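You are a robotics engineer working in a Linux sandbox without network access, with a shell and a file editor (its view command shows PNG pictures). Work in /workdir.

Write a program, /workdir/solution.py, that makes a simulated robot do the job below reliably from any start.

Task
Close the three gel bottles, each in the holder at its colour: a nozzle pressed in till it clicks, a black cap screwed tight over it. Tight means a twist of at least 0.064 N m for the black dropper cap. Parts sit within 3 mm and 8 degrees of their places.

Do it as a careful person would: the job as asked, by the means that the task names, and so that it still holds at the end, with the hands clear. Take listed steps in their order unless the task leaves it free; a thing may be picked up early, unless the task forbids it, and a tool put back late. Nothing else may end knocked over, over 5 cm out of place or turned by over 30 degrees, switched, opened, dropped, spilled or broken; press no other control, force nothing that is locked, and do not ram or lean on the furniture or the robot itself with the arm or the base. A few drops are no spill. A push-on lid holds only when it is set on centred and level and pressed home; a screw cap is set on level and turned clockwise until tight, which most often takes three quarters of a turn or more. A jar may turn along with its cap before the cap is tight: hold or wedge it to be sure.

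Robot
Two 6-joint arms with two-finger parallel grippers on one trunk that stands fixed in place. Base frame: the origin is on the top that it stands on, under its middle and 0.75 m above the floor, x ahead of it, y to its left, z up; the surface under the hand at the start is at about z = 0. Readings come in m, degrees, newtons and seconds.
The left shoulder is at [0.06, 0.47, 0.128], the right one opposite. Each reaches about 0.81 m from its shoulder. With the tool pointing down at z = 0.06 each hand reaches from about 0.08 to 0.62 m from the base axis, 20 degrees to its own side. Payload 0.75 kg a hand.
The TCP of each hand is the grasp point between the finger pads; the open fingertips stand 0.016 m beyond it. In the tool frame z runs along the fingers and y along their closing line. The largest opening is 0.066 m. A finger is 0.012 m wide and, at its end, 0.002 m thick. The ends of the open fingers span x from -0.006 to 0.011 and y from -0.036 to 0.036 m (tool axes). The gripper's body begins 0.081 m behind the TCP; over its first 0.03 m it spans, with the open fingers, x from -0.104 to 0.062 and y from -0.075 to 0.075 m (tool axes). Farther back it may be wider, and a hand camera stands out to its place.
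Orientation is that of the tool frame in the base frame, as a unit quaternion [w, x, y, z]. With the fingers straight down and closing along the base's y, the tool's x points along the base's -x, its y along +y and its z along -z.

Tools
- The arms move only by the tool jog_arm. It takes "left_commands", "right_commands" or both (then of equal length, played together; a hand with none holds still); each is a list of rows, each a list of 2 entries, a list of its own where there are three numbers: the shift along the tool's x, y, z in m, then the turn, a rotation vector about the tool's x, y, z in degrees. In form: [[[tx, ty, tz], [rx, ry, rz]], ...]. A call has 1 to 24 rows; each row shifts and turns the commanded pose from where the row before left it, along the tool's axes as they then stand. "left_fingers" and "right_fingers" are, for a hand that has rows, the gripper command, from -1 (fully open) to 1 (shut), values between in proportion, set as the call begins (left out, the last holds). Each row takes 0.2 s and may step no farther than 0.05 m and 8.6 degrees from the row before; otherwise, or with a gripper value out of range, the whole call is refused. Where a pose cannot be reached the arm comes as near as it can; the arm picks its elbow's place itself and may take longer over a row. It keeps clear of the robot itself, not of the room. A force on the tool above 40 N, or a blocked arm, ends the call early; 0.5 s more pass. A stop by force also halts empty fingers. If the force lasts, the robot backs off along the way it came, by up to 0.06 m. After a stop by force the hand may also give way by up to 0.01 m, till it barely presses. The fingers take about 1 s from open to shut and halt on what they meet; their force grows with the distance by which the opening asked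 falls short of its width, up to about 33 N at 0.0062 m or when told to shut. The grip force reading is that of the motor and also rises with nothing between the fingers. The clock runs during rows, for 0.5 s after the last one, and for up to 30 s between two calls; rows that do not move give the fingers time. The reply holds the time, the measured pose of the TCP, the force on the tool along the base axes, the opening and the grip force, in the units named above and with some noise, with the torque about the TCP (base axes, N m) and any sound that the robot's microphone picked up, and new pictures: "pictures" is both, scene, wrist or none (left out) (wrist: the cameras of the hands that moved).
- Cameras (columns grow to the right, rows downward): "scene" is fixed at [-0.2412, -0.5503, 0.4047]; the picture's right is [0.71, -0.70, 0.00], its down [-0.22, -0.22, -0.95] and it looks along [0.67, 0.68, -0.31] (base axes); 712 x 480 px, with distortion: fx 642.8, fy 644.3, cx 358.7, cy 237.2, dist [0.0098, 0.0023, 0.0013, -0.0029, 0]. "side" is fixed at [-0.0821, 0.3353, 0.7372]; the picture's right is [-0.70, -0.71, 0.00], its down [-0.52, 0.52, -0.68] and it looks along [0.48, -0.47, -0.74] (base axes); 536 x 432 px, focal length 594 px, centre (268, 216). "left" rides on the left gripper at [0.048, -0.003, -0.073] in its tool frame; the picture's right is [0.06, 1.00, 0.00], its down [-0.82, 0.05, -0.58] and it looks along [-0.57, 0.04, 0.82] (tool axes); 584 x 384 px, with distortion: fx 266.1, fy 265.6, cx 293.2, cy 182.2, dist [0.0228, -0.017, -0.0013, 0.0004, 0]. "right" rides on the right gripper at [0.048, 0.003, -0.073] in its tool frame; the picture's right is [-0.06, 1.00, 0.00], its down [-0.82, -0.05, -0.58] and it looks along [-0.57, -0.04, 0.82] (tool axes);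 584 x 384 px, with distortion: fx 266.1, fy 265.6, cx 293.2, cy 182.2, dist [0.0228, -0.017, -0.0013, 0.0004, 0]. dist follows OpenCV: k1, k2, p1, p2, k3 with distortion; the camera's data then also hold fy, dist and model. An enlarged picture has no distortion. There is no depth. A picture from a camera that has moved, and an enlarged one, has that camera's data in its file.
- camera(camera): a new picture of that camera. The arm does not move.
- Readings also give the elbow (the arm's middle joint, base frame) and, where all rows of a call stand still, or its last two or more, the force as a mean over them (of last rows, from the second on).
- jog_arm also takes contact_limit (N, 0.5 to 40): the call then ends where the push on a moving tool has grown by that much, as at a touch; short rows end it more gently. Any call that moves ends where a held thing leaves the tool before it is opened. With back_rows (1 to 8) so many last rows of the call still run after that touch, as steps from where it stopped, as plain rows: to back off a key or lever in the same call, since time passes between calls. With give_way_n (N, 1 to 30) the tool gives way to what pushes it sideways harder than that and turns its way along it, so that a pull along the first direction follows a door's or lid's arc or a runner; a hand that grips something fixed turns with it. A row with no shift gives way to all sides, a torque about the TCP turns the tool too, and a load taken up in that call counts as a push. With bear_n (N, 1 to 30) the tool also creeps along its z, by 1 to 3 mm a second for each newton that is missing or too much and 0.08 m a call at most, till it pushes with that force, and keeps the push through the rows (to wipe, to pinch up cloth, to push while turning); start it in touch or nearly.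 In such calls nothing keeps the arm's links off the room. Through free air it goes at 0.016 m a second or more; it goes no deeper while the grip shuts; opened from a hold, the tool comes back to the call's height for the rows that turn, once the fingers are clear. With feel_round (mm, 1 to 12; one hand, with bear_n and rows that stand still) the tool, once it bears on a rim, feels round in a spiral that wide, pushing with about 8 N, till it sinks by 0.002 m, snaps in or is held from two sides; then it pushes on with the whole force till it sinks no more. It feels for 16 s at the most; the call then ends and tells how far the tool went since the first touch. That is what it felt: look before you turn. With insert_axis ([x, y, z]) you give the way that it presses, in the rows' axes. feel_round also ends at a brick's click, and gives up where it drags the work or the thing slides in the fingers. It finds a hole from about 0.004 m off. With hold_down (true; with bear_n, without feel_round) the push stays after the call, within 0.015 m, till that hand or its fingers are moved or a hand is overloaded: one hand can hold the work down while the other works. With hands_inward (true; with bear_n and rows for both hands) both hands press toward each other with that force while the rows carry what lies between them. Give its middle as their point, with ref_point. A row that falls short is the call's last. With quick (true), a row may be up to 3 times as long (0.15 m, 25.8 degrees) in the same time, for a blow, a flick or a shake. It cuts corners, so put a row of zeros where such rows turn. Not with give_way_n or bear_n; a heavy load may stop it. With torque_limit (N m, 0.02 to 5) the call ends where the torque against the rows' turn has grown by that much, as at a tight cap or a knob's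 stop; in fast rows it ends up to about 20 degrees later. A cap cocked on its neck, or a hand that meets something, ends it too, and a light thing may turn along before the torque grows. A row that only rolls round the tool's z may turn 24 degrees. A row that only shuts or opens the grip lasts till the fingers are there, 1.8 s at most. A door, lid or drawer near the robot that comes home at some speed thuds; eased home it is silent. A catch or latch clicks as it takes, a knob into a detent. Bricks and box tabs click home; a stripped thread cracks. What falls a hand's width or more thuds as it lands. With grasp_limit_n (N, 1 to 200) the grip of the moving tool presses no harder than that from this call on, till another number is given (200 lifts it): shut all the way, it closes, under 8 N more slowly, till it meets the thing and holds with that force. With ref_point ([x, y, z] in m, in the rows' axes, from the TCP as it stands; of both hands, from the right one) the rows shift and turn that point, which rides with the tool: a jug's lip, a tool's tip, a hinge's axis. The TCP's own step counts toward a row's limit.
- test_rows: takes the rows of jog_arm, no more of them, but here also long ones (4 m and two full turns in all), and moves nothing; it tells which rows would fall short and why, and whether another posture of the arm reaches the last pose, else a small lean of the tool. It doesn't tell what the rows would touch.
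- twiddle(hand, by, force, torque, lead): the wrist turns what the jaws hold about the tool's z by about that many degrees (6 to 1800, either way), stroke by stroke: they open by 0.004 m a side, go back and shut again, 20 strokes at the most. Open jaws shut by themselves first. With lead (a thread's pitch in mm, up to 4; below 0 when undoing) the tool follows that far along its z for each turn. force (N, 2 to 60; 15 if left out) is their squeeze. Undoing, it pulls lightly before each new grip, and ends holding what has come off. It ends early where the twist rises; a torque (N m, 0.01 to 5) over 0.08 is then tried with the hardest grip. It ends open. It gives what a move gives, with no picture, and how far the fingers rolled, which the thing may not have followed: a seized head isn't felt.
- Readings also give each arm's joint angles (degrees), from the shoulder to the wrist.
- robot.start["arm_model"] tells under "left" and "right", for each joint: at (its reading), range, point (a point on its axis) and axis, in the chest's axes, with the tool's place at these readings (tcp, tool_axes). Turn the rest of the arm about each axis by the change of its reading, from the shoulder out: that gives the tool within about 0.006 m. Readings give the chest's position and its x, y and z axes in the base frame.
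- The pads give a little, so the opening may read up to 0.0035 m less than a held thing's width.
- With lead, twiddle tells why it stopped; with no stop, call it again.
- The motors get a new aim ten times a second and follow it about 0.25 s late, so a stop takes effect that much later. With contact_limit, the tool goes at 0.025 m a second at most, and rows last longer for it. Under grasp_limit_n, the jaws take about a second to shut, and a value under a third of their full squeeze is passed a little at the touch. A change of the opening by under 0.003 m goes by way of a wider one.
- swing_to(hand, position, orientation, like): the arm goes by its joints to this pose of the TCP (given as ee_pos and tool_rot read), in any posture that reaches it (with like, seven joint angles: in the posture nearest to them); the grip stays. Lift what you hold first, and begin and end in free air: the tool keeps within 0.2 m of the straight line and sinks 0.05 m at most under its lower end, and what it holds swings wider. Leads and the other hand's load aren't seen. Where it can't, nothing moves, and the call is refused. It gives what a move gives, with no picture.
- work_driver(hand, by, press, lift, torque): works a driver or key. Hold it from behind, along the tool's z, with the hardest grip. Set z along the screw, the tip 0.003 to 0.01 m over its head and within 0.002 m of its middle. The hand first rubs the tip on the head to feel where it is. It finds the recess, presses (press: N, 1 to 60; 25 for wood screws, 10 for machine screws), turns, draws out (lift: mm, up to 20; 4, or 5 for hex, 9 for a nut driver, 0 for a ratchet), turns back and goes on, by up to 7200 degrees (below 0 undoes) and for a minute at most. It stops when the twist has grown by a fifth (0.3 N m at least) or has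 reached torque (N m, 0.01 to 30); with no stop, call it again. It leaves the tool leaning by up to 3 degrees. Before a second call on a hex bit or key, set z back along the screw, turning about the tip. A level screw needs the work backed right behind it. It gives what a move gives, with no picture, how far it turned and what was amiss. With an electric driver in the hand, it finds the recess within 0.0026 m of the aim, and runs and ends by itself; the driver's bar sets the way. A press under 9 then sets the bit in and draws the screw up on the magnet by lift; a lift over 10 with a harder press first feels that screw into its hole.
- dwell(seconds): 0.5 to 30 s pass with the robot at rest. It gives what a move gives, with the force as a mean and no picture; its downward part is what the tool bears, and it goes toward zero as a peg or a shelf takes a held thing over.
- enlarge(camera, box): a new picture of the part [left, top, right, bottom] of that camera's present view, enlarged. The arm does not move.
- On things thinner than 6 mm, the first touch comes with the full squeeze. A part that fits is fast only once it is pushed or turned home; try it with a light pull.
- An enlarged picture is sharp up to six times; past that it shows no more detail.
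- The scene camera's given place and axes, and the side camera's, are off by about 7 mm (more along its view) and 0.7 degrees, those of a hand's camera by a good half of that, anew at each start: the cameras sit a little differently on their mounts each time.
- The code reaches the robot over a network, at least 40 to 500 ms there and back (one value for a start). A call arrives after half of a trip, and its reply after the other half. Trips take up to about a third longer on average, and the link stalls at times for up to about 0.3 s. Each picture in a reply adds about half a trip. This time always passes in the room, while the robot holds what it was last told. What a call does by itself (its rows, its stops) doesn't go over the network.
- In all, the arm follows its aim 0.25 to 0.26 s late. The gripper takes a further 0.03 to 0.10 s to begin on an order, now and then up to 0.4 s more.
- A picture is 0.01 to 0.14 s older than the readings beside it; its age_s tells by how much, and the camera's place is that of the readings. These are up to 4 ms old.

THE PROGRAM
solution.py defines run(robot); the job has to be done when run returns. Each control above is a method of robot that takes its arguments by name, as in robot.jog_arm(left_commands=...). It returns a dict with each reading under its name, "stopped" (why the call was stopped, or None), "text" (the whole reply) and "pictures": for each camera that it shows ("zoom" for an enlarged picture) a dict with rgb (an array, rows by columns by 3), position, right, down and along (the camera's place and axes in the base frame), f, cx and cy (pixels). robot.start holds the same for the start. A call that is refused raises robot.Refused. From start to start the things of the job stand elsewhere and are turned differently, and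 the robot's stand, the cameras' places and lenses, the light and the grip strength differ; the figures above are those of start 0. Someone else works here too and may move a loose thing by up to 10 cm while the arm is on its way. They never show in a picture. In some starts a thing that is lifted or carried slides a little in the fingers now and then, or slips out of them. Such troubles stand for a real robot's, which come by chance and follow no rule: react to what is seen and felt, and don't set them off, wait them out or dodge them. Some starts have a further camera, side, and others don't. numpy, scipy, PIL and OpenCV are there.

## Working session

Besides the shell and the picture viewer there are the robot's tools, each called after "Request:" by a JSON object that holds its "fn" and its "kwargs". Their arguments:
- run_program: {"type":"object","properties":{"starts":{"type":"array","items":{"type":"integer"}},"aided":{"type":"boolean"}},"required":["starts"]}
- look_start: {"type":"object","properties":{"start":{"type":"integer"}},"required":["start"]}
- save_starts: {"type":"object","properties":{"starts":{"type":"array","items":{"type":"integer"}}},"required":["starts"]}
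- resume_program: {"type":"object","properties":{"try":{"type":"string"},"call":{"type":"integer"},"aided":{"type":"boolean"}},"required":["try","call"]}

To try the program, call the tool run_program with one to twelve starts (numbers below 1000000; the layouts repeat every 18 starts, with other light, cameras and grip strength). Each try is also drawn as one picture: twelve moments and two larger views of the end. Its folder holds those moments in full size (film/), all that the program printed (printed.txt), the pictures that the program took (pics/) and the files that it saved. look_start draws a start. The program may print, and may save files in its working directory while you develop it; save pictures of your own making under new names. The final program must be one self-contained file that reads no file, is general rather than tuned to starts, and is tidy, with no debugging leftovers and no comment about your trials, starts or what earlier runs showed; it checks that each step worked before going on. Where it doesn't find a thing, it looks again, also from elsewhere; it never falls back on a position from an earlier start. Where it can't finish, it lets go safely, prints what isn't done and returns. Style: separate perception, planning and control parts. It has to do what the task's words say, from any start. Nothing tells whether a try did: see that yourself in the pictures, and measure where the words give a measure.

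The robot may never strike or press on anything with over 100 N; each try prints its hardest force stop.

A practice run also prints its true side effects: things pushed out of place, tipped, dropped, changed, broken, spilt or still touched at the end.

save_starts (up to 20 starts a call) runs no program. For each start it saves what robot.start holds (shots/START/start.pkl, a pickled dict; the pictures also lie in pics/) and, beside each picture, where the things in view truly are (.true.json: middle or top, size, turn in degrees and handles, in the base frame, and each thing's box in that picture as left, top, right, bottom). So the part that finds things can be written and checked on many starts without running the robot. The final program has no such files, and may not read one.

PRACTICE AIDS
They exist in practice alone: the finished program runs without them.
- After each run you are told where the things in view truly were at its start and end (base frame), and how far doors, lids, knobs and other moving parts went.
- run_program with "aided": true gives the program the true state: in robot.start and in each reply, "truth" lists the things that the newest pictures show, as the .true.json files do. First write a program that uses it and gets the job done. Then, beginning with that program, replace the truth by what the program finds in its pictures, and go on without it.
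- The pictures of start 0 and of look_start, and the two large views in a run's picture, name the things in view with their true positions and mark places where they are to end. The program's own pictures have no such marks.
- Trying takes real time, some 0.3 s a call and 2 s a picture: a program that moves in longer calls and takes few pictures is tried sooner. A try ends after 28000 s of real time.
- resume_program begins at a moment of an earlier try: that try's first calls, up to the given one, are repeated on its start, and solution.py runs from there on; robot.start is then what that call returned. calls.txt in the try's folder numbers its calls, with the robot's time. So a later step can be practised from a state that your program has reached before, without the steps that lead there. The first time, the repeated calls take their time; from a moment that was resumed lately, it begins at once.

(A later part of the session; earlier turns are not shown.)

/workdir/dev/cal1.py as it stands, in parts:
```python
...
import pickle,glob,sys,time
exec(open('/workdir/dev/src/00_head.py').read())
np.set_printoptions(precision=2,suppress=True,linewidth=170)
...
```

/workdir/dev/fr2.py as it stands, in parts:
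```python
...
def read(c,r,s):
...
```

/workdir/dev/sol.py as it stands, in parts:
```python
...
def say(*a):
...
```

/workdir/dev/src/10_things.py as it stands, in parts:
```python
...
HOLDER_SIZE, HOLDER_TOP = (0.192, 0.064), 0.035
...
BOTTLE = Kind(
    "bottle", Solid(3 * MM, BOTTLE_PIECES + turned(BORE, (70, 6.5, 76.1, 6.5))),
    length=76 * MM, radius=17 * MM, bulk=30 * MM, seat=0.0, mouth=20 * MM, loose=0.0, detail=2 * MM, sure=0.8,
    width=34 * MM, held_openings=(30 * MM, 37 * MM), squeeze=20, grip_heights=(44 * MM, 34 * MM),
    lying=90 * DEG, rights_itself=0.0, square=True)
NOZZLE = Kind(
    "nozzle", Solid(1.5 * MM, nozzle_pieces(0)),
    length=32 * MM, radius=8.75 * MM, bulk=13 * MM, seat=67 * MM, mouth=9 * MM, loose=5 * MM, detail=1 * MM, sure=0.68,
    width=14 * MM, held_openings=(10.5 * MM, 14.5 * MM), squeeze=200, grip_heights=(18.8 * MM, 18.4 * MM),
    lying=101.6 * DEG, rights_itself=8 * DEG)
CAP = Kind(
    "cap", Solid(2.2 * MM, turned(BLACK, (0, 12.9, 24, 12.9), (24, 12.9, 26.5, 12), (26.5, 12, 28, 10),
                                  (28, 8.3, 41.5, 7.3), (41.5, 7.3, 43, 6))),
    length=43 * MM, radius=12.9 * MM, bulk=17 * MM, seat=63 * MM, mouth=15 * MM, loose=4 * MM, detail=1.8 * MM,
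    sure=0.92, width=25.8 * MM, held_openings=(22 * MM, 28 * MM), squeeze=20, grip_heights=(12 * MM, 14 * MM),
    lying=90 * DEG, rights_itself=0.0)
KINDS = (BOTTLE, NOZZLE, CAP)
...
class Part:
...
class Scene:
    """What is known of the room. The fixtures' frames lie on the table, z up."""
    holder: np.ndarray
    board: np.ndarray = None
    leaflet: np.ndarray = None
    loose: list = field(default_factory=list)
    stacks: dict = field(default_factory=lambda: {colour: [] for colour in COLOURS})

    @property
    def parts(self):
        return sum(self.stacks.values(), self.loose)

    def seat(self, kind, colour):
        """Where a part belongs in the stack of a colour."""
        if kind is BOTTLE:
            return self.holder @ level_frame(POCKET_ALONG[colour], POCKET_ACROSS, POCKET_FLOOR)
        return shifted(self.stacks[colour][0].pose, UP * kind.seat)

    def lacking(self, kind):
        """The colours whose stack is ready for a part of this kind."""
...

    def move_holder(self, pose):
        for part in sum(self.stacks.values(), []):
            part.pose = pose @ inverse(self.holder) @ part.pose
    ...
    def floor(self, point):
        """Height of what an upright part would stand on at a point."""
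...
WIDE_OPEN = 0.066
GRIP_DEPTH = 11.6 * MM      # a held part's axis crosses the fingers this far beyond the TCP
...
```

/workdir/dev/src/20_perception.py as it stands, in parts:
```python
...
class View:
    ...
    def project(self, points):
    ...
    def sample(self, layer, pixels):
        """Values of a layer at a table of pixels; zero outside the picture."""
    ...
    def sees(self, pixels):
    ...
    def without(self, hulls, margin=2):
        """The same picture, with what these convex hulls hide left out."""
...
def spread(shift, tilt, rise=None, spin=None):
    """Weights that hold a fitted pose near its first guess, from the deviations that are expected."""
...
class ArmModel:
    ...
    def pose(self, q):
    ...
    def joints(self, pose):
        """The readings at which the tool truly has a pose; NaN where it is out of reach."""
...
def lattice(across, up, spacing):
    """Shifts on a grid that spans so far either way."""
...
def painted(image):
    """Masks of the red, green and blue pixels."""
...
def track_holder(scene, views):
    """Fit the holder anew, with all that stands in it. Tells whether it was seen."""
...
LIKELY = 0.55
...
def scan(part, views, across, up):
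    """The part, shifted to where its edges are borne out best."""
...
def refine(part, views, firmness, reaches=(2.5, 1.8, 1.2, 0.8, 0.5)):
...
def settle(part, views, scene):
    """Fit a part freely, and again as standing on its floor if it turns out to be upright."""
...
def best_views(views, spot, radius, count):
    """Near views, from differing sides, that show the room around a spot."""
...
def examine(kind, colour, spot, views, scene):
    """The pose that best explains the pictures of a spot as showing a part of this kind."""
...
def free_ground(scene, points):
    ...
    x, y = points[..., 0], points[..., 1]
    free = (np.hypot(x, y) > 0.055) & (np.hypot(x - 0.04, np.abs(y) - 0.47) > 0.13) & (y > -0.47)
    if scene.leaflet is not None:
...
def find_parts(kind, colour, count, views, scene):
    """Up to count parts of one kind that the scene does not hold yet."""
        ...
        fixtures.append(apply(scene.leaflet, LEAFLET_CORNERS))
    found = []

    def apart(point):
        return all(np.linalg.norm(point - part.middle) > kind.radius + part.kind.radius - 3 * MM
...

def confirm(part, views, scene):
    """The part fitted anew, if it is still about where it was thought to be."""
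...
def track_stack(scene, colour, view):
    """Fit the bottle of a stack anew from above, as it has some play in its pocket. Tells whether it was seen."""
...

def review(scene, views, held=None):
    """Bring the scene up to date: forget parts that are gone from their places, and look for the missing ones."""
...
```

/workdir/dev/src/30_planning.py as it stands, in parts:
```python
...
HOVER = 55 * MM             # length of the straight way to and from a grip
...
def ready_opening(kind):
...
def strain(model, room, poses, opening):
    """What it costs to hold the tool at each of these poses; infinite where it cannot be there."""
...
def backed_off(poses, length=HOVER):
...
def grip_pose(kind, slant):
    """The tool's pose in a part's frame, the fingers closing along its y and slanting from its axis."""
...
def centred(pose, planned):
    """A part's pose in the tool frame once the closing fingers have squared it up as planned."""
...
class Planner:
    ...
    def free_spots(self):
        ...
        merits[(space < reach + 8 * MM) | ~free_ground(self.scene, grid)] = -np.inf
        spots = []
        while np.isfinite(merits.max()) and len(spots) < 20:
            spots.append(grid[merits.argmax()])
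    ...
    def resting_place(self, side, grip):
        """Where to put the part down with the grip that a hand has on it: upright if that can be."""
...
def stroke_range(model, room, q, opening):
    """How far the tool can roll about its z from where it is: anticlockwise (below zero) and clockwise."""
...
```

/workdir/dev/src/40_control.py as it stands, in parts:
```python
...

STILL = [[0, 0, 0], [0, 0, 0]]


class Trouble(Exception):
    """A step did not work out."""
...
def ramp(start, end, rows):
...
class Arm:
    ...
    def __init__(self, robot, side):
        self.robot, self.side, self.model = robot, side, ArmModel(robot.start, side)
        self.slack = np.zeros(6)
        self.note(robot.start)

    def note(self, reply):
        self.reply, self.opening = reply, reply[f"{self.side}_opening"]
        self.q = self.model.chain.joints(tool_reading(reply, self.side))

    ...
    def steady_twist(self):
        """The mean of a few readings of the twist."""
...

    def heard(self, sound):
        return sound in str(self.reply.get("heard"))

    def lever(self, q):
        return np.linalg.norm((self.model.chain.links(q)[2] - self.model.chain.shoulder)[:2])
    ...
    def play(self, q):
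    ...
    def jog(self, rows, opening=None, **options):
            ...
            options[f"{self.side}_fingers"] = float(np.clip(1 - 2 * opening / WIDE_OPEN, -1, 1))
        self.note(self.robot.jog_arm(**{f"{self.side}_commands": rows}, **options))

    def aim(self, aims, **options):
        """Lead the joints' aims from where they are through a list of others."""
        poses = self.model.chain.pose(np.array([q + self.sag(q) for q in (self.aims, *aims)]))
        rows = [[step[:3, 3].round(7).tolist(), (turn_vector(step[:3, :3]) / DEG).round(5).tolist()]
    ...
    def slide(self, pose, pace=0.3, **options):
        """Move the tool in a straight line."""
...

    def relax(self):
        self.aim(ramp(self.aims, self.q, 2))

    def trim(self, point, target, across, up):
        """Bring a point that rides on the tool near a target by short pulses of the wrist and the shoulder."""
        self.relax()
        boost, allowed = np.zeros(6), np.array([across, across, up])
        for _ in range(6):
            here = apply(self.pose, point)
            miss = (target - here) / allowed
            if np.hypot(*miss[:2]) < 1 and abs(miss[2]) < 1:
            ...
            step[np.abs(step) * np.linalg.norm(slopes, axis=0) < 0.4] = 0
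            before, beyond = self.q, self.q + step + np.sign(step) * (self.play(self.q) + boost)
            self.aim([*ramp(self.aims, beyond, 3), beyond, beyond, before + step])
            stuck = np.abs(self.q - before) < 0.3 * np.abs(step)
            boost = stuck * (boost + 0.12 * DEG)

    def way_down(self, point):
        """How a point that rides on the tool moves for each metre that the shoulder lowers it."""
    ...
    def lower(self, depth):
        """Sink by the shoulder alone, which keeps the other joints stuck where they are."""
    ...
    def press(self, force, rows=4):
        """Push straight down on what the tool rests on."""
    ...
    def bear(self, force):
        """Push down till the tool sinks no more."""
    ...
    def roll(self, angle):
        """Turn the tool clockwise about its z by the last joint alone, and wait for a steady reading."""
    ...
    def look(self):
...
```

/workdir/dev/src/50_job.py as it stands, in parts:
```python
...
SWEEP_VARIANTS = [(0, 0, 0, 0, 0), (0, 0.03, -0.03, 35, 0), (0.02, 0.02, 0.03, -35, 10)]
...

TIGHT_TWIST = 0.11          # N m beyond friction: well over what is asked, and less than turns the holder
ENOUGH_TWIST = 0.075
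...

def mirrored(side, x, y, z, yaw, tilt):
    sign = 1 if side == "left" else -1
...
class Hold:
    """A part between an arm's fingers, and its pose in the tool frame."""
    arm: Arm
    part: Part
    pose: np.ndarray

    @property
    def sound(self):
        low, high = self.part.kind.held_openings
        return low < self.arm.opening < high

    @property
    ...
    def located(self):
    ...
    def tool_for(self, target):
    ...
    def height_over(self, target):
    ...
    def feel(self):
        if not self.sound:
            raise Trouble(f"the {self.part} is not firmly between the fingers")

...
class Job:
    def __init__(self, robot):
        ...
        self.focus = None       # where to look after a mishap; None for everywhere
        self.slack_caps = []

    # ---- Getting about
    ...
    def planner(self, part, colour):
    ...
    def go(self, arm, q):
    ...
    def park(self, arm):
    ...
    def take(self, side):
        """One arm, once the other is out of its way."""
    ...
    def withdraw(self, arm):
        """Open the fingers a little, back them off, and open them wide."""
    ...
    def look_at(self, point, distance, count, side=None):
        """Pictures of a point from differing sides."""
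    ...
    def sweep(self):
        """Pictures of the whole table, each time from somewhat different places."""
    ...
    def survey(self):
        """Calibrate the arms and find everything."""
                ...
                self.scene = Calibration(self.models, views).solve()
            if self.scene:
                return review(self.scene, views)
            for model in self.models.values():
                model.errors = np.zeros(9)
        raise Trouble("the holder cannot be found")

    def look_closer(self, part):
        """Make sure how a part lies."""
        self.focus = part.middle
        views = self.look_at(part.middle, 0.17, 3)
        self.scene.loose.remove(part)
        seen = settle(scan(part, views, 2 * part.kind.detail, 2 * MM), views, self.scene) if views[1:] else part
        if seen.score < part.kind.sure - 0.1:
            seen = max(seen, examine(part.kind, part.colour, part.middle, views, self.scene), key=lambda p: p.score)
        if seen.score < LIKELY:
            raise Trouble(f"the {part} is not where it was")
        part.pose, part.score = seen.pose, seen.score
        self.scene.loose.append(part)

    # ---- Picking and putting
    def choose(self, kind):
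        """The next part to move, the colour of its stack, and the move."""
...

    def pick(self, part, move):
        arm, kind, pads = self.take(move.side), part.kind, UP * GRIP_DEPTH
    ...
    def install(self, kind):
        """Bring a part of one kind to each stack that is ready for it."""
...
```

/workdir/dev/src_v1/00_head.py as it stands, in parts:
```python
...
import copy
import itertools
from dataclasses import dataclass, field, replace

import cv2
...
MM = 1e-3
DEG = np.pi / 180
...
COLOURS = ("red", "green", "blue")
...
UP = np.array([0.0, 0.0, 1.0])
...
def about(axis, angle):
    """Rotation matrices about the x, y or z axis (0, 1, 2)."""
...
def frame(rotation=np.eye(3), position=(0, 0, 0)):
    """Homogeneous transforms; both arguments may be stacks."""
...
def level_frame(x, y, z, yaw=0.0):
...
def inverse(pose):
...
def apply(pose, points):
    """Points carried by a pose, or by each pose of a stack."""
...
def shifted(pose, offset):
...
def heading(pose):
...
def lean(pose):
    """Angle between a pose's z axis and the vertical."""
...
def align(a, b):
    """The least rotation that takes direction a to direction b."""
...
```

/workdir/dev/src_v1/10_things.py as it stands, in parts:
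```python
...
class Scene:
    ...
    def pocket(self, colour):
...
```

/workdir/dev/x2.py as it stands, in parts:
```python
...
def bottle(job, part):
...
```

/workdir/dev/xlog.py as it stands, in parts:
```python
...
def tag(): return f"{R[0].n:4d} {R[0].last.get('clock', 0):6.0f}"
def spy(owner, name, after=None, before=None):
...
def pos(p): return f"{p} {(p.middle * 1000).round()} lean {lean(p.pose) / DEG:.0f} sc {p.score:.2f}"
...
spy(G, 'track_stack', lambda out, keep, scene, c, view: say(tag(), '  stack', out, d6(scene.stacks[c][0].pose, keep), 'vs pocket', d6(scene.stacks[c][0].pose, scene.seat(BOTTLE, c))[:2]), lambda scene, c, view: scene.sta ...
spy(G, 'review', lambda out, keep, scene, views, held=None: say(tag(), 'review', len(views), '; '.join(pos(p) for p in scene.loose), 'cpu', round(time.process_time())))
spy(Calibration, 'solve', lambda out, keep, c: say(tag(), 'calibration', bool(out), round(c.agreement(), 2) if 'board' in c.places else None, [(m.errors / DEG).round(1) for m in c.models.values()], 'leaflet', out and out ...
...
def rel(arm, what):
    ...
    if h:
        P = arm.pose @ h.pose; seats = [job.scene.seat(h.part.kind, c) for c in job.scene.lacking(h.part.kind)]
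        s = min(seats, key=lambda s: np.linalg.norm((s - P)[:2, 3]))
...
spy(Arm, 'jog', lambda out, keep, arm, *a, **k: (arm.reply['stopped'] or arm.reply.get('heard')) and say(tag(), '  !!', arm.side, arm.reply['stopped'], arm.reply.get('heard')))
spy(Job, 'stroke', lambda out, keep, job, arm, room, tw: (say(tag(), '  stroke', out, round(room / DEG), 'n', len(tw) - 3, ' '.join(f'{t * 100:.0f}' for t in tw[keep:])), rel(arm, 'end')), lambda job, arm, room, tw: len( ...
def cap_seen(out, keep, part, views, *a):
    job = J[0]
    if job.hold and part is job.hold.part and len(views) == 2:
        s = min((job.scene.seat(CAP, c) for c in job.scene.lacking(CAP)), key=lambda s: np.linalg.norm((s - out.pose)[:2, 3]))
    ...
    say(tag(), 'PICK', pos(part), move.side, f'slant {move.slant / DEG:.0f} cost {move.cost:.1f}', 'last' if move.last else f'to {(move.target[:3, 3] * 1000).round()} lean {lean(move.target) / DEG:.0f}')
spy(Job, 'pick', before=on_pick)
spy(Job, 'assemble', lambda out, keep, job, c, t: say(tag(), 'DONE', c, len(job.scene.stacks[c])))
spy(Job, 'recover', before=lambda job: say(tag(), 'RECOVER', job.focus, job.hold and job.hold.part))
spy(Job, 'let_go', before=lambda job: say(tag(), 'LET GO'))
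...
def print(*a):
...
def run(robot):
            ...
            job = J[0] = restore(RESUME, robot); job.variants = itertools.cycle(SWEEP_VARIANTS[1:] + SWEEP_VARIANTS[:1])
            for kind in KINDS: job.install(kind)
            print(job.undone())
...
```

```bash
cd /workdir && cp -r dev/src dev/src_v2 && python3 - <<'EOF'
import re
def sub(path, old, new, count=1):
    s=open(path).read(); assert s.count(old)>=1, (path, old[:60]); open(path,'w').write(s.replace(old,new,count))
C='dev/src/40_control.py'
sub(C,'''STILL = [[0, 0, 0], [0, 0, 0]]
''','''STILL = [[0, 0, 0], [0, 0, 0]]
GUARD = 20                  # newtons at which a careful descent ends
''')
sub(C,'''        self.slack = np.zeros(6)
        self.note(robot.start)

    def note(self, reply):
        self.reply, self.opening = reply, reply[f"{self.side}_opening"]
''','''        self.slack, self.sounds = np.zeros(6), ""
        self.note(robot.start)

    def note(self, reply):
        self.reply, self.opening = reply, reply[f"{self.side}_opening"]
        self.sounds += str(reply.get("heard") or "")
''')
sub(C,'''    def heard(self, sound):
        return sound in str(self.reply.get("heard"))

''','')
sub(C,'''        self.note(self.robot.jog_arm(**{f"{self.side}_commands": rows}, **options))
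''','''        try:
            self.note(self.robot.jog_arm(**{f"{self.side}_commands": rows}, **options))
        except self.robot.Refused as refusal:
            raise Trouble(f"the {self.side} arm refused to move: {refusal}") from refusal
''')
sub(C,'''        self.relax()
        boost, allowed = np.zeros(6), np.array([across, across, up])
        for _ in range(6):
            here''','''        self.relax()
        allowed = np.array([across, across, up])
        for _ in range(7):
            self.slack = np.zeros(6)
            here''')
sub(C,'''            before, beyond = self.q, self.q + step + np.sign(step) * (self.play(self.q) + boost)
            self.aim([*ramp(self.aims, beyond, 3), beyond, beyond, before + step])
            stuck = np.abs(self.q - before) < 0.3 * np.abs(step)
            boost = stuck * (boost + 0.12 * DEG)
''','''            beyond = self.q + step + np.sign(step) * self.play(self.q)
            self.aim([*ramp(self.q, beyond, 3), beyond, beyond, self.q + step])
''')
sub(C,'''    def relax(self):
''','''    def approach(self, pose):
        """Move the tool in a straight line, and stop if it meets anything."""
        self.slide(pose, contact_limit=GUARD)

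    def rest(self):
        self.aim([self.aims] * 3)

    def relax(self):
''')

T='dev/src/10_things.py'
sub(T,'held_openings=(10.5 * MM, 14.5 * MM)','held_openings=(10.5 * MM, 18 * MM)')
sub(T,'''    stacks: dict = field(default_factory=lambda: {colour: [] for colour in COLOURS})
''','''    stacks: dict = field(default_factory=lambda: {colour: [] for colour in COLOURS})
    vacant: list = field(default_factory=list)      # places where a part was looked for in vain
    blocked: list = field(default_factory=list)     # places where a part could not be put down
''')
sub(T,'''    def move_holder(self, pose):
''','''    def seated(self, part):
        """The colour of the stack on which a loose part already stands, if any."""
        for colour in self.lacking(part.kind):
            x, y, z = apply(inverse(self.seat(part.kind, colour)), part.pose[:3, 3])
            if part.colour in (None, colour) and part.upright and np.hypot(x, y) < 6 * MM and abs(z) < 10 * MM:
                return colour
        return None

    def missing(self, held=None):
        """Kind, colour and number of the parts whose places are not known."""
        known = [(part.kind, part.colour) for part in self.parts + [held] if part]
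        needed = [(BOTTLE, colour, 1) for colour in COLOURS] + [(CAP, None, 3), (NOZZLE, None, 3)]
        return [(kind, colour, count - known.count((kind, colour))) for kind, colour, count in needed
                if known.count((kind, colour)) < count]

    def move_holder(self, pose):
''')

P='dev/src/20_perception.py'
sub(P,'(np.hypot(x, y) > 0.055)','(np.hypot(x, y) > 0.07)')
s=open(P).read()
a=s.index('    found = []\n\n    def apart(point):'); b=s.index('def confirm(')
s=s[:a]+'''    found = [] if colour else on_seats(kind, views, scene)

    def apart(point):
        return all(np.linalg.norm(point - part.middle) > kind.radius + part.kind.radius - 3 * MM
                   for part in scene.parts + found)

    def merit(part):
        return part.score - 0.2 * any(np.linalg.norm(part.middle - place) < 12 * MM for place in scene.vacant)

    for spot in itertools.islice(filter(apart, spots(kind, colour, [view.without(fixtures) for view in views], scene)),
                                 count + 5):
        if sum(merit(part) > kind.sure - 0.05 for part in found) >= count:
            break
        part = examine(kind, colour, spot, views, scene)
        if part.score > LIKELY and apart(part.middle):
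            found.append(part)
    return sorted(found, key=merit, reverse=True)[:count]


def on_seats(kind, views, scene):
    """Parts that lie loose on the stacks which are ready for them."""
    found = []
    for colour in scene.lacking(kind):
        part = Part(kind, None, shifted(scene.seat(kind, colour), UP * kind.loose))
        near = best_views(views, part.middle + UP * kind.radius, kind.radius / 2, 3)
        if near[1:]:
            found.append(refine(scan(part, near, 2 * MM, 4 * MM), near, spread(2 * MM, 3 * DEG)))
    return [part for part in found if part.score > kind.sure - 0.05]


'''+s[b:]
a=s.index('def review(')
s=s[:a]+'''def stands(bottle, views):
    """False if the pictures show well that a bottle is not in its pocket."""
    body = bottle.pose[:3, 3] + UP * 50 * MM
    pixels = [(view, view.project(body + lattice(8 * MM, 0, 4 * MM))[None]) for view in views]
    shares = [view.sample(np.float32(painted(view.image)[bottle.colour]), at).mean()
              for view, at in pixels if view.sees(at).all()]
    return len(shares) < 2 or max(shares) > 0.15


def review(scene, views, held=None):
    """Bring the scene up to date: find the holder again, check what stands in it, and look for missing parts."""
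    if track_holder(scene, views):
        for stack in scene.stacks.values():
            if stack and not stands(stack[0], views):
                stack.clear()
    for kind, colour, count in scene.missing(held):
        scene.loose += find_parts(kind, colour, count, views, scene)
'''
open(P,'w').write(s)

L='dev/src/30_planning.py'
sub(L,'''        spots = []
        while np.isfinite''','''        for place in self.scene.blocked:
            merits[np.linalg.norm((grid - place)[:, :2], axis=1) < 0.05] = -np.inf
        spots = []
        while np.isfinite''')

J='dev/src/50_job.py'
s=open(J).read()
a=s.index('TIGHT_TWIST = '); b=s.index('def mirrored(')
s=s[:a]+'''# Where to try the mouth of a pocket or a neck, in tool axes from where it was seen.
TRIALS = np.array([(0, 0, 0), (1.4, 0, 0), (-1.4, 0, 0), (0, 1.2, 0), (0, -1.2, 0), (2.8, 0, 0), (-2.8, 0, 0)]) * MM

THREAD = 720 * DEG          # length of the cap's thread
TIGHT_TWIST = 0.11          # N m beyond friction: well over what is asked, and less than turns the holder
ENOUGH_TWIST = 0.075
TROUBLES = 10               # mishaps that are put up with for each kind of part
MOVES = 40                  # moves that are spent on each kind of part at most


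'''+s[b:]
s=s.replace('''    part: Part
    pose: np.ndarray

    @property
    def sound(self):
        low, high = self.part.kind.held_openings
        return low < self.arm.opening < high
''','''    part: Part
    pose: np.ndarray
    engaged: bool = False   # on its seat, where lifting it might take the bottle along
''')
s=s.replace('''        if not self.sound:
''','''        low, high = self.part.kind.held_openings
        if not low < self.arm.opening < high:
''')
s=s.replace('''        self.slack_caps = []
''','')
s=s.replace('''            if self.scene:
                return review(self.scene, views)
            for model in self.models.values():
                model.errors = np.zeros(9)
        raise Trouble("the holder cannot be found")
''','''            if self.scene:
                break
            for model in self.models.values():
                model.errors = np.zeros(9)
        else:
            raise Trouble("the holder cannot be found")
        review(self.scene, views)
        for _ in SWEEP_VARIANTS[1:]:
            if self.scene.missing():
                views += self.sweep()
                review(self.scene, views)
''')
s=s.replace('''        if seen.score < LIKELY:
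            raise Trouble(f"the {part} is not where it was")
        part.pose, part.score = seen.pose, seen.score
        self.scene.loose.append(part)
''','''        self.update(part, seen if seen.score > LIKELY else None)

    def update(self, part, seen):
        """Note where a loose part has been seen, or that it is gone."""
        if not seen:
            self.scene.loose.remove(part)
            self.scene.vacant.append(part.middle)
            raise Trouble(f"the {part} is not where it was")
        part.pose, part.score = seen.pose, seen.score
''')
s=s.replace('''        self.scene.loose.remove(part)
        seen = settle(''','''        seen = settle(''')
a=s.index('    def pick(self, part, move):')
s=s[:a]+'''    def grasp(self, part, move):
        arm, kind, pads = self.take(move.side), part.kind, UP * GRIP_DEPTH
        spin, grip = frame(about(2, move.spin)), grip_pose(kind, np.array(move.slant))
        self.focus = part.middle
        self.go(arm, arm.model.joints(backed_off(part.pose @ spin @ grip)))
        self.update(part, confirm(part, [arm.look()], self.scene))
        self.scene.loose.remove(part)
        arm.grip(ready_opening(kind))
        arm.approach(part.pose @ spin @ grip)
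        arm.trim(pads, apply(part.pose @ spin @ grip, pads), 0.7 * MM, 1 * MM)
        hold = Hold(arm, part, centred(inverse(arm.pose) @ part.pose @ spin, inverse(grip)))
        arm.grip(0, kind.squeeze)
        hold.feel()
        if move.last and arm.opening > kind.width + 0.7 * MM:
            raise Trouble(f"the {part} is not gripped squarely")
        self.hold = hold

    def lift(self):
        arm = self.hold.arm
        arm.slide(shifted(arm.pose, UP * HOVER))
        self.hold.look()

    def carry(self, tool):
        """Bring the hand with the held part to a pose. Returns a picture from there."""
        arm = self.hold.arm
        self.focus = tool[:3, 3]
        self.go(arm, arm.model.joints(tool))
        return self.hold.look()

    def put(self, target):
        """Set the held part down on the table or the board."""
        self.carry(self.hold.tool_for(shifted(target, UP * HOVER)))
        self.set_down(target)

    def set_down(self, target):
        hold, arm = self.hold, self.hold.arm
        self.scene.blocked.append(target[:3, 3])
        arm.approach(hold.tool_for(shifted(target, UP * 2 * MM)))
        self.scene.blocked.pop()
        arm.bear(2.5)
        hold.feel()
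        part = hold.located()
        if lean(target) < 20 * DEG:
            part.pose = level_frame(*part.middle[:2], self.scene.floor(part.middle), heading(part.pose))
        self.release(self.scene.loose)

    def release(self, pile):
        arm, part, self.hold = self.hold.arm, self.hold.part, None
        pile.append(part)
        self.withdraw(arm)

    # ---- Assembly

    def sight_seat(self, colour, yaw):
        """Hover beside the held part's seat, so that the camera looks down on it, and tell where it is."""
        hold, scene, kind = self.hold, self.scene, self.hold.part.kind
        for _ in range(3):
            tool = hold.tool_for(scene.seat(kind, colour) @ level_frame(0, 0, kind.mouth + 34 * MM, yaw))
            if kind is not BOTTLE:
                aside = np.array([tool @ frame(position=(-x * MM, 0, 0)) for x in (24, 16, 8, 0)])
                tool = aside[(strain(hold.arm.model, self.room(hold.arm), aside, kind.width) + np.arange(4)).argmin()]
            view = self.carry(tool)
            if not (track_holder(scene, [view]) if kind is BOTTLE else track_stack(scene, colour, view)):
                break
            seat = scene.seat(kind, colour) @ frame(about(2, yaw))
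            if np.linalg.norm((seat - hold.located().pose)[:2, 3]) < 40 * MM:
                return seat
        raise Trouble("the holder is not where it was")

    def insert(self, colour, target):
        """Lower the held part into its pocket, or into or over the bottle's neck."""
        hold, arm, kind = self.hold, self.hold.arm, self.hold.part.kind
        seat = self.sight_seat(colour, heading(inverse(self.scene.seat(kind, colour)) @ target))
        if np.pi - lean(hold.pose) > 12 * DEG:
            raise Trouble(f"the {hold.part} has turned in the fingers")
        if kind is not BOTTLE:
            arm.slide(hold.tool_for(shifted(seat, UP * (kind.mouth + 27 * MM))))
        foot, move = hold.pose[:3, 3], arm.approach
        for offset in TRIALS:
            move(hold.tool_for(shifted(seat, UP * (kind.mouth + 5 * MM))))
            mouth, move = apply(seat, UP * kind.mouth) + arm.pose[:3, :3] @ offset, arm.slide
            arm.trim(foot, mouth - arm.way_down(foot) * 5 * MM, 0.5 * MM, 1.5 * MM)
            arm.sounds = ""
            arm.lower(hold.height_over(seat) - kind.mouth + 2.5 * MM)
            arm.bear(3.5)
            hold.feel()
            if self.click_in(seat) if kind is NOZZLE else self.sink_in(seat):
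                return
        raise Trouble(f"the {hold.part} does not go in")

    def sink_in(self, seat):
        """Let a bottle or a cap down till it rests. Tells whether it got in."""
        hold, kind = self.hold, self.hold.part.kind
        if kind.loose + 4 * MM < hold.height_over(seat) < kind.mouth - 3 * MM:
            hold.arm.slide(hold.tool_for(shifted(seat, UP * (kind.loose + 2 * MM))), pace=0.15, free=False)
            hold.arm.bear(3)
        return hold.height_over(seat) < kind.loose + 5.5 * MM

    def click_in(self, seat):
        """Press a nozzle home, and no harder than it takes. Tells whether it got there."""
        hold = self.hold
        for force in (9, 13, 17, 21, 25):
            if "snap" in hold.arm.sounds or (force > 17 and hold.height_over(seat) > NOZZLE.mouth - 2 * MM):
                break
            hold.arm.press(force)
        return "snap" in hold.arm.sounds or hold.height_over(seat) < 3 * MM

    def stroke(self, room_to_turn, twists, step):
        """Turn the held cap step by step till it is tight or the wrist is at its end. Tells which, and how far."""
        arm, turned_by, loaded = self.hold.arm, 0.0, 0
        for count in itertools.count():
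            angle = 3 * DEG if loaded else step(turned_by)
            if turned_by + angle > room_to_turn:
                return False, turned_by
            if count % 12 == 0:
                arm.press(3)
            friction = np.median(twists)
            arm.roll(angle)
            turned_by += angle
            twists.append(arm.twist)
            loaded = loaded + 1 if arm.twist - friction > ENOUGH_TWIST else 0
            if loaded and arm.steady_twist() - friction > (TIGHT_TWIST if loaded < 6 else ENOUGH_TWIST):
                return True, turned_by

    def wind_back(self, room):
        """Open the fingers, turn the hand back, and see the cap from two sides on the way."""
        hold, arm = self.hold, self.hold.arm
        cap = replace(hold.part, pose=level_frame(*hold.located().pose[:3, 3]))
        arm.relax()
        arm.grip(ready_opening(CAP))
        back, views = stroke_range(arm.model, room, arm.q, ready_opening(CAP))[0], []
        for angle in (min(back + np.pi, 0), max(back, -np.pi)):
            arm.roll(angle)
            views.append(arm.look())
        cap = refine(cap, views, spread(3 * MM, 0.5 * DEG))
        hold.pose = inverse(arm.pose) @ level_frame(*cap.pose[:3, 3])

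    def regrip(self):
        """Close the fingers on the cap again, with the hand level and centred on it."""
        hold, arm, pads = self.hold, self.hold.arm, UP * GRIP_DEPTH
        cap = hold.located().pose
        middle = apply(cap, UP * CAP.grip_heights[0])
        if np.pi - lean(arm.pose) > 1.5 * DEG:
            arm.slide(frame(align(arm.pose[:3, 2], -UP) @ arm.pose[:3, :3], middle) @ frame(position=-pads), pace=0.1)
        arm.trim(pads, middle, 0.6 * MM, 2 * MM)
        hold.pose = inverse(arm.pose) @ cap
        arm.grip(0, CAP.squeeze)
        hold.feel()

    def screw(self, colour):
        """Turn the held cap tight. If it grows tight before the thread is used up, a fresh grip must bear that out."""
        arm, twists, total, was_tight = self.hold.arm, [0.03] * 3, 0.0, False
        room = self.room(arm, self.scene.stacks[colour])

        def step(turned_by):
            near_end = was_tight and turned_by < 30 * DEG or -60 * DEG < total + turned_by - THREAD < 60 * DEG
            return (5 if near_end else 10) * DEG

        for _ in range(25):
            tight, angle = self.stroke(stroke_range(arm.model, room, arm.q, ready_opening(CAP))[1], twists, step)
            total += angle
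            self.wind_back(room)
            if tight and (total > 0.92 * THREAD or was_tight and angle < 30 * DEG):
                if self.hold.height_over(self.scene.seat(CAP, colour)) < CAP.loose:
                    return
            if total > 2 * THREAD:
                break
            was_tight = tight
            self.regrip()
        raise Trouble("the cap does not get tight")

    def advance(self, kind):
        """Make one move: bring a part to its stack and fasten it there, or to a place from where that is easier."""
        part, colour, move = self.choose(kind)
        seated = self.scene.seated(part)
        self.grasp(part, move)
        if seated:
            self.hold.engaged, colour = True, seated
            if kind is NOZZLE and not self.click_in(self.scene.seat(kind, colour)):
                raise Trouble("the nozzle does not click")
        else:
            self.lift()
            if not move.last:
                return self.put(move.target)
            self.insert(colour, move.target)
            self.hold.engaged = True
        if kind is CAP:
            self.screw(colour)
        part.pose = self.scene.seat(kind, colour)
        self.release(self.scene.stacks[colour])

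    # ---- The whole

    def get_clear(self):
        """Take the hands away from the work after a mishap."""
        if self.hold:
            arm = self.hold.arm
            arm.rest()
            if arm.opening < 1.5 * MM:
                self.hold, self.focus = None, arm.pose[:3, 3]
            elif self.hold.engaged:
                self.hold.located()
                self.release(self.scene.loose)
            else:
                arm.slide(shifted(arm.pose, UP * max(0.16 - arm.pose[2, 3], 0.01)))
        for arm in self.arms.values():
            if arm.opening < WIDE_OPEN - 2 * MM and not (self.hold and self.hold.arm is arm):
                self.withdraw(arm)

    def let_go(self):
        """Put down what is still held, on a free spot."""
        hold = self.hold
        colour = hold.part.colour or next(colour for colour in COLOURS if self.scene.stacks[colour])
        target = self.planner(hold.part, colour).resting_place(hold.arm.side, inverse(hold.pose))
        if target is None:
            raise Trouble(f"there is no room for the {hold.part}")
        self.go(hold.arm, hold.arm.model.joints(hold.tool_for(shifted(target, UP * HOVER))))
        self.set_down(target)

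    def recover(self, thorough):
        """Get clear, look at how things are now, and put down what is still held."""
        self.get_clear()
        side, views = self.hold and self.hold.arm.side, []
        if self.focus is not None:
            views = self.look_at(np.r_[self.focus[:2], HOLDER_TOP], 0.26, 4, side)
        if not self.hold and (thorough or not views):
            views += self.sweep()
        if views:
            review(self.scene, views, self.hold and self.hold.part)
        if self.hold:
            self.let_go()

    def work(self):
        moves, troubles, in_a_row = Counter(), Counter(), 0
        while kinds := [kind for kind in KINDS
                        if self.scene.lacking(kind) and moves[kind] < MOVES and troubles[kind] < TROUBLES]:
            try:
                if in_a_row:
                    self.recover(thorough=in_a_row > 1)
                kind = next((kind for kind in KINDS[:KINDS.index(kinds[0])] if not moves[kind] and False), kinds[0])
                moves[kind] += 1
                self.advance(kind)
                in_a_row = 0
            except Trouble as trouble:
                print(f"Looking again: {trouble}.")
                troubles[kinds[0]] += 1
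                in_a_row += 1

    def retire(self):
        """Leave nothing in the hands, and the hands clear of everything."""
        for _ in range(3):
            try:
                self.get_clear()
                if self.hold:
                    self.let_go()
                for arm in self.arms.values():
                    self.park(arm)
                return
            except Trouble as trouble:
                print(f"Trying another way to leave: {trouble}.")

    def undone(self):
        stacks = self.scene.stacks if self.scene else dict.fromkeys(COLOURS, [])
        wants = ("is not in the holder", "has no nozzle clicked in", "has no cap screwed tight")
        return [f"the {colour} bottle {want}" for colour, stack in stacks.items() for want in wants[len(stack):]]


def run(robot):
    job = Job(robot)
    try:
        job.survey()
        job.work()
    except Trouble as trouble:
        print(f"Giving up: {trouble}.")
    job.retire()
    print(f"Not done: {'; '.join(job.undone())}." if job.undone() else "All three bottles are closed.")
'''
a=s.index('    def work(self):'); b=s.index('    def retire(self):')
s=s[:a]+'''    def work(self):
        """Go on till every stack is complete, or patience with what it lacks is at an end."""
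        moves, troubles, in_a_row = Counter(), Counter(), 0

        def due():
            return next((kind for kind in KINDS
                         if self.scene.lacking(kind) and moves[kind] < MOVES and troubles[kind] < TROUBLES), None)

        while kind := due():
            try:
                if in_a_row:
                    self.recover(thorough=in_a_row > 1)
                    kind = due() or kind
                moves[kind] += 1
                self.advance(kind)
                in_a_row = 0
            except Trouble as trouble:
                print(f"Looking again: {trouble}.")
                troubles[kind] += 1
                in_a_row += 1

'''+s[b:]
open(J,'w').write(s)
sub('dev/src/00_head.py','import itertools\n','import itertools\nfrom collections import Counter\n')
EOF
python3 - <<'EOF'
s=open('/workdir/dev/xlog.py').read()
s=s.replace("""spy(Job, 'stroke', lambda out, keep, job, arm, room, tw: (say(tag(), '  stroke', out, round(room / DEG), 'n', len(tw) - 3, ' '.join(f'{t * 100:.0f}' for t in tw[keep:])), rel(arm, 'end')), lambda job, arm, room, tw: len(tw))""",
"""spy(Job, 'stroke', lambda out, keep, job, room, tw, st: (say(tag(), '  stroke', out[0], round(out[1] / DEG), 'of', round(room / DEG), 'med', round(np.median(tw), 3), ' '.join(f'{t * 100:.0f}' for t in tw[keep:][-12:]), 'tilt', round((np.pi - lean(job.hold.arm.pose)) / DEG, 1)), rel(job.hold.arm, 'end')), lambda job, room, tw, st: len(tw))""")
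s=s.replace("if job.hold and part is job.hold.part and len(views) == 2:","if job.hold and job.hold.engaged and len(views) == 2:")
s=s.replace("spy(Job, 'pick', before=on_pick)","spy(Job, 'grasp', before=on_pick)")
s=s.replace("spy(Job, 'assemble', lambda out, keep, job, c, t: say(tag(), 'DONE', c, len(job.scene.stacks[c])))","spy(Job, 'release', lambda out, keep, job, pile: say(tag(), 'PUT' if pile is job.scene.loose else 'DONE', [len(s) for s in job.scene.stacks.values()]))")
s=s.replace("spy(Job, 'recover', before=lambda job: say(tag(), 'RECOVER', job.focus, job.hold and job.hold.part))","spy(Job, 'recover', before=lambda job, thorough: say(tag(), 'RECOVER', thorough, job.focus, job.hold and job.hold.part))")
s=s.replace("for kind in KINDS: job.install(kind)","job.work(); job.retire()")
s=s.replace("""        seats = [""","""        seats = [""")
s=s.replace("spy(G, 'review', lambda out, keep, scene, views, held=None: say(tag(), 'review', len(views), '; '.join(pos(p) for p in scene.loose), 'cpu', round(time.process_time())))",
"spy(G, 'review', lambda out, keep, scene, views, held=None: say(tag(), 'review', len(views), '; '.join(pos(p) for p in scene.loose if p not in keep), 'missing', [(k.name, c, n) for k, c, n in scene.missing(held)], 'cpu', round(time.process_time())), lambda scene, *a: list(scene.loose))")
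open('/workdir/dev/xlog.py','w').write(s)
EOF
python3 dev/build.py dev/xlog.py && OMP_NUM_THREADS=1 timeout 560 python3 dev/replay.py /workdir/runs/016_start367; head -40 /tmp/rp/log.txt | cut -c1-200
```

```text
Looking again: the green bottle is not firmly between the fingers.
ed([arm.look()], [self.hold.located()] if self.hold else [])
                   ~~~~~~~~^^
  File "/workdir/solution.py", line 1732, in look
    return self.model.place(View(self.reply, self.side))
                            ~~~~^^^^^^^^^^^^^^^^^^^^^^^
  File "/workdir/solution.py", line 500, in __init__
    picture = reply["pictures"][side]
              ~~~~~~~~~~~~~~~~~^^^^^^
KeyError: 'left'

  43    111 calibration True 0.8 [array([-1.2, -0.3, -0. ,  2.8, -0.4, -1. ,  0.2, -0.1, -0.1]), array([-0.6, -0.6,  0.6,  1.7, -1.1,  1.6,  0.3, -0. , -0.2])] leaflet True
  43    111   holder True [-0.  0. -0.  0.  0.  0.] 0.71
  43    111 review 20 red bottle [252. 319.  39.] lean 0 sc 0.81; green bottle [442. 243.  39.] lean 0 sc 0.82; blue bottle [484. 416.  18.] lean 91 sc 0.92; cap [334. -81.  26.] lean 0 sc 0.98; cap [
checkpoint 43 call 43 clock 110.6 cpu 47
  43    111 PICK green bottle [442. 243.  39.] lean 0 sc 0.82 left slant 0 cost 0.3 last
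  45    145   confirm green bottle 1 [-1.1  0.5 -0.   0.   0.  -1.6] 0.87
  50    153   trim [ 0.   0.7 -0.9] -> [-0.2  0.6  0.6] calls 3
  51    154   shut  op 33.6 F [-2.4, 2.1, 0.0] 
  53    157   in_hand [-1.1 -0.3  0.2  0.4 -0.2  0.4] 0.83 foot [ 1.1 -0.2 56.2] op 33.6
  55    163   in_hand [ 0.  -0.2  0.6  0.2  0.3 -0. ] 0.73 foot [ 1.  -0.4 57. ] op 33.6
  55    163   holder True [ 0.3 -0.8  0.   0.   0.   0. ] 0.57
  55    163   TRUE bottle part [ 3.3 -1.2 -0.9] seat [ 4.  -0.8  0. ] rel(tool) [-0.4 -0.6  0.9]
  58    168   trim [-2.9 -0.2 -0.5] -> [ 0.2 -0.1 -0.9] calls 2
  59    169   lower 6.6 foot [ 0.5  0.4 17.7] lean 0.8 op 33.6 F [-2.0, -0.2, 2.1] 
  60    170   press 3.5 foot [-0.2 -0.  17.2] lean 0.8 op 33.6 F [2.2, -3.8, 5.2] 
  69    186   trim [ -1.   -0.8 -23.8] -> [-25.4 128.2  22.2] calls 8
  70    187   lower 29.7 foot [253.1 317.4  62.1] lean 0.6 op 45.7 F [3.7, -3.7, 0.4] 
  71    189   press 3.5 foot [252.9 318.    7.6] lean 0.6 op 45.7 F [1.6, 0.0, 3.9] 
  72    190   press 3.5 foot [253.3 317.8   7.4] lean 0.6 op 45.7 F [1.8, -1.6, 0.5] 
  72    190 PRINT Looking again: the green bottle is not firmly between the fingers.
  72    190 RECOVER False [0.28 0.19 0.13] green bottle
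Traceback (most recent call last):
  File "/workdir/solution.py", line 2321, in run
    else: plain_run(robot)
          ~~~~~~~~~^^^^^^^
  File "/workdir/solution.py", line 2203, in run
    job.work()
    ~~~~~~~~^^
  File "/workdir/solution.py", line 2170, in work
    self.recover(thorough=in_a_row > 1)
    ~~~~~~~~~~~~^^^^^^^^^^^^^^^^^^^^^^^
  File "/workdir/solution.py", line 2267, in wrapped
    out = plain(*a, **k)
  File "/workdir/solution.py", line 2151, in recover
    views = self.look_at(np.r_[self.focus[:2], HOLDER_TOP], 0.26, 4, side)
  File "/workdir/solution.py", line 1860, in look_at
    views += self.picture_from(self.take(side), places[best])
             ~~~~~~~~~~~~~~~~~^^^^^^^^^^^^^^^^^^^^^^^^^^^^^^^
  File "/workdir/solution.py", line 1848, in picture_from
    return masked([arm.look()], [self.hold.located()] if self.hold else [])
```

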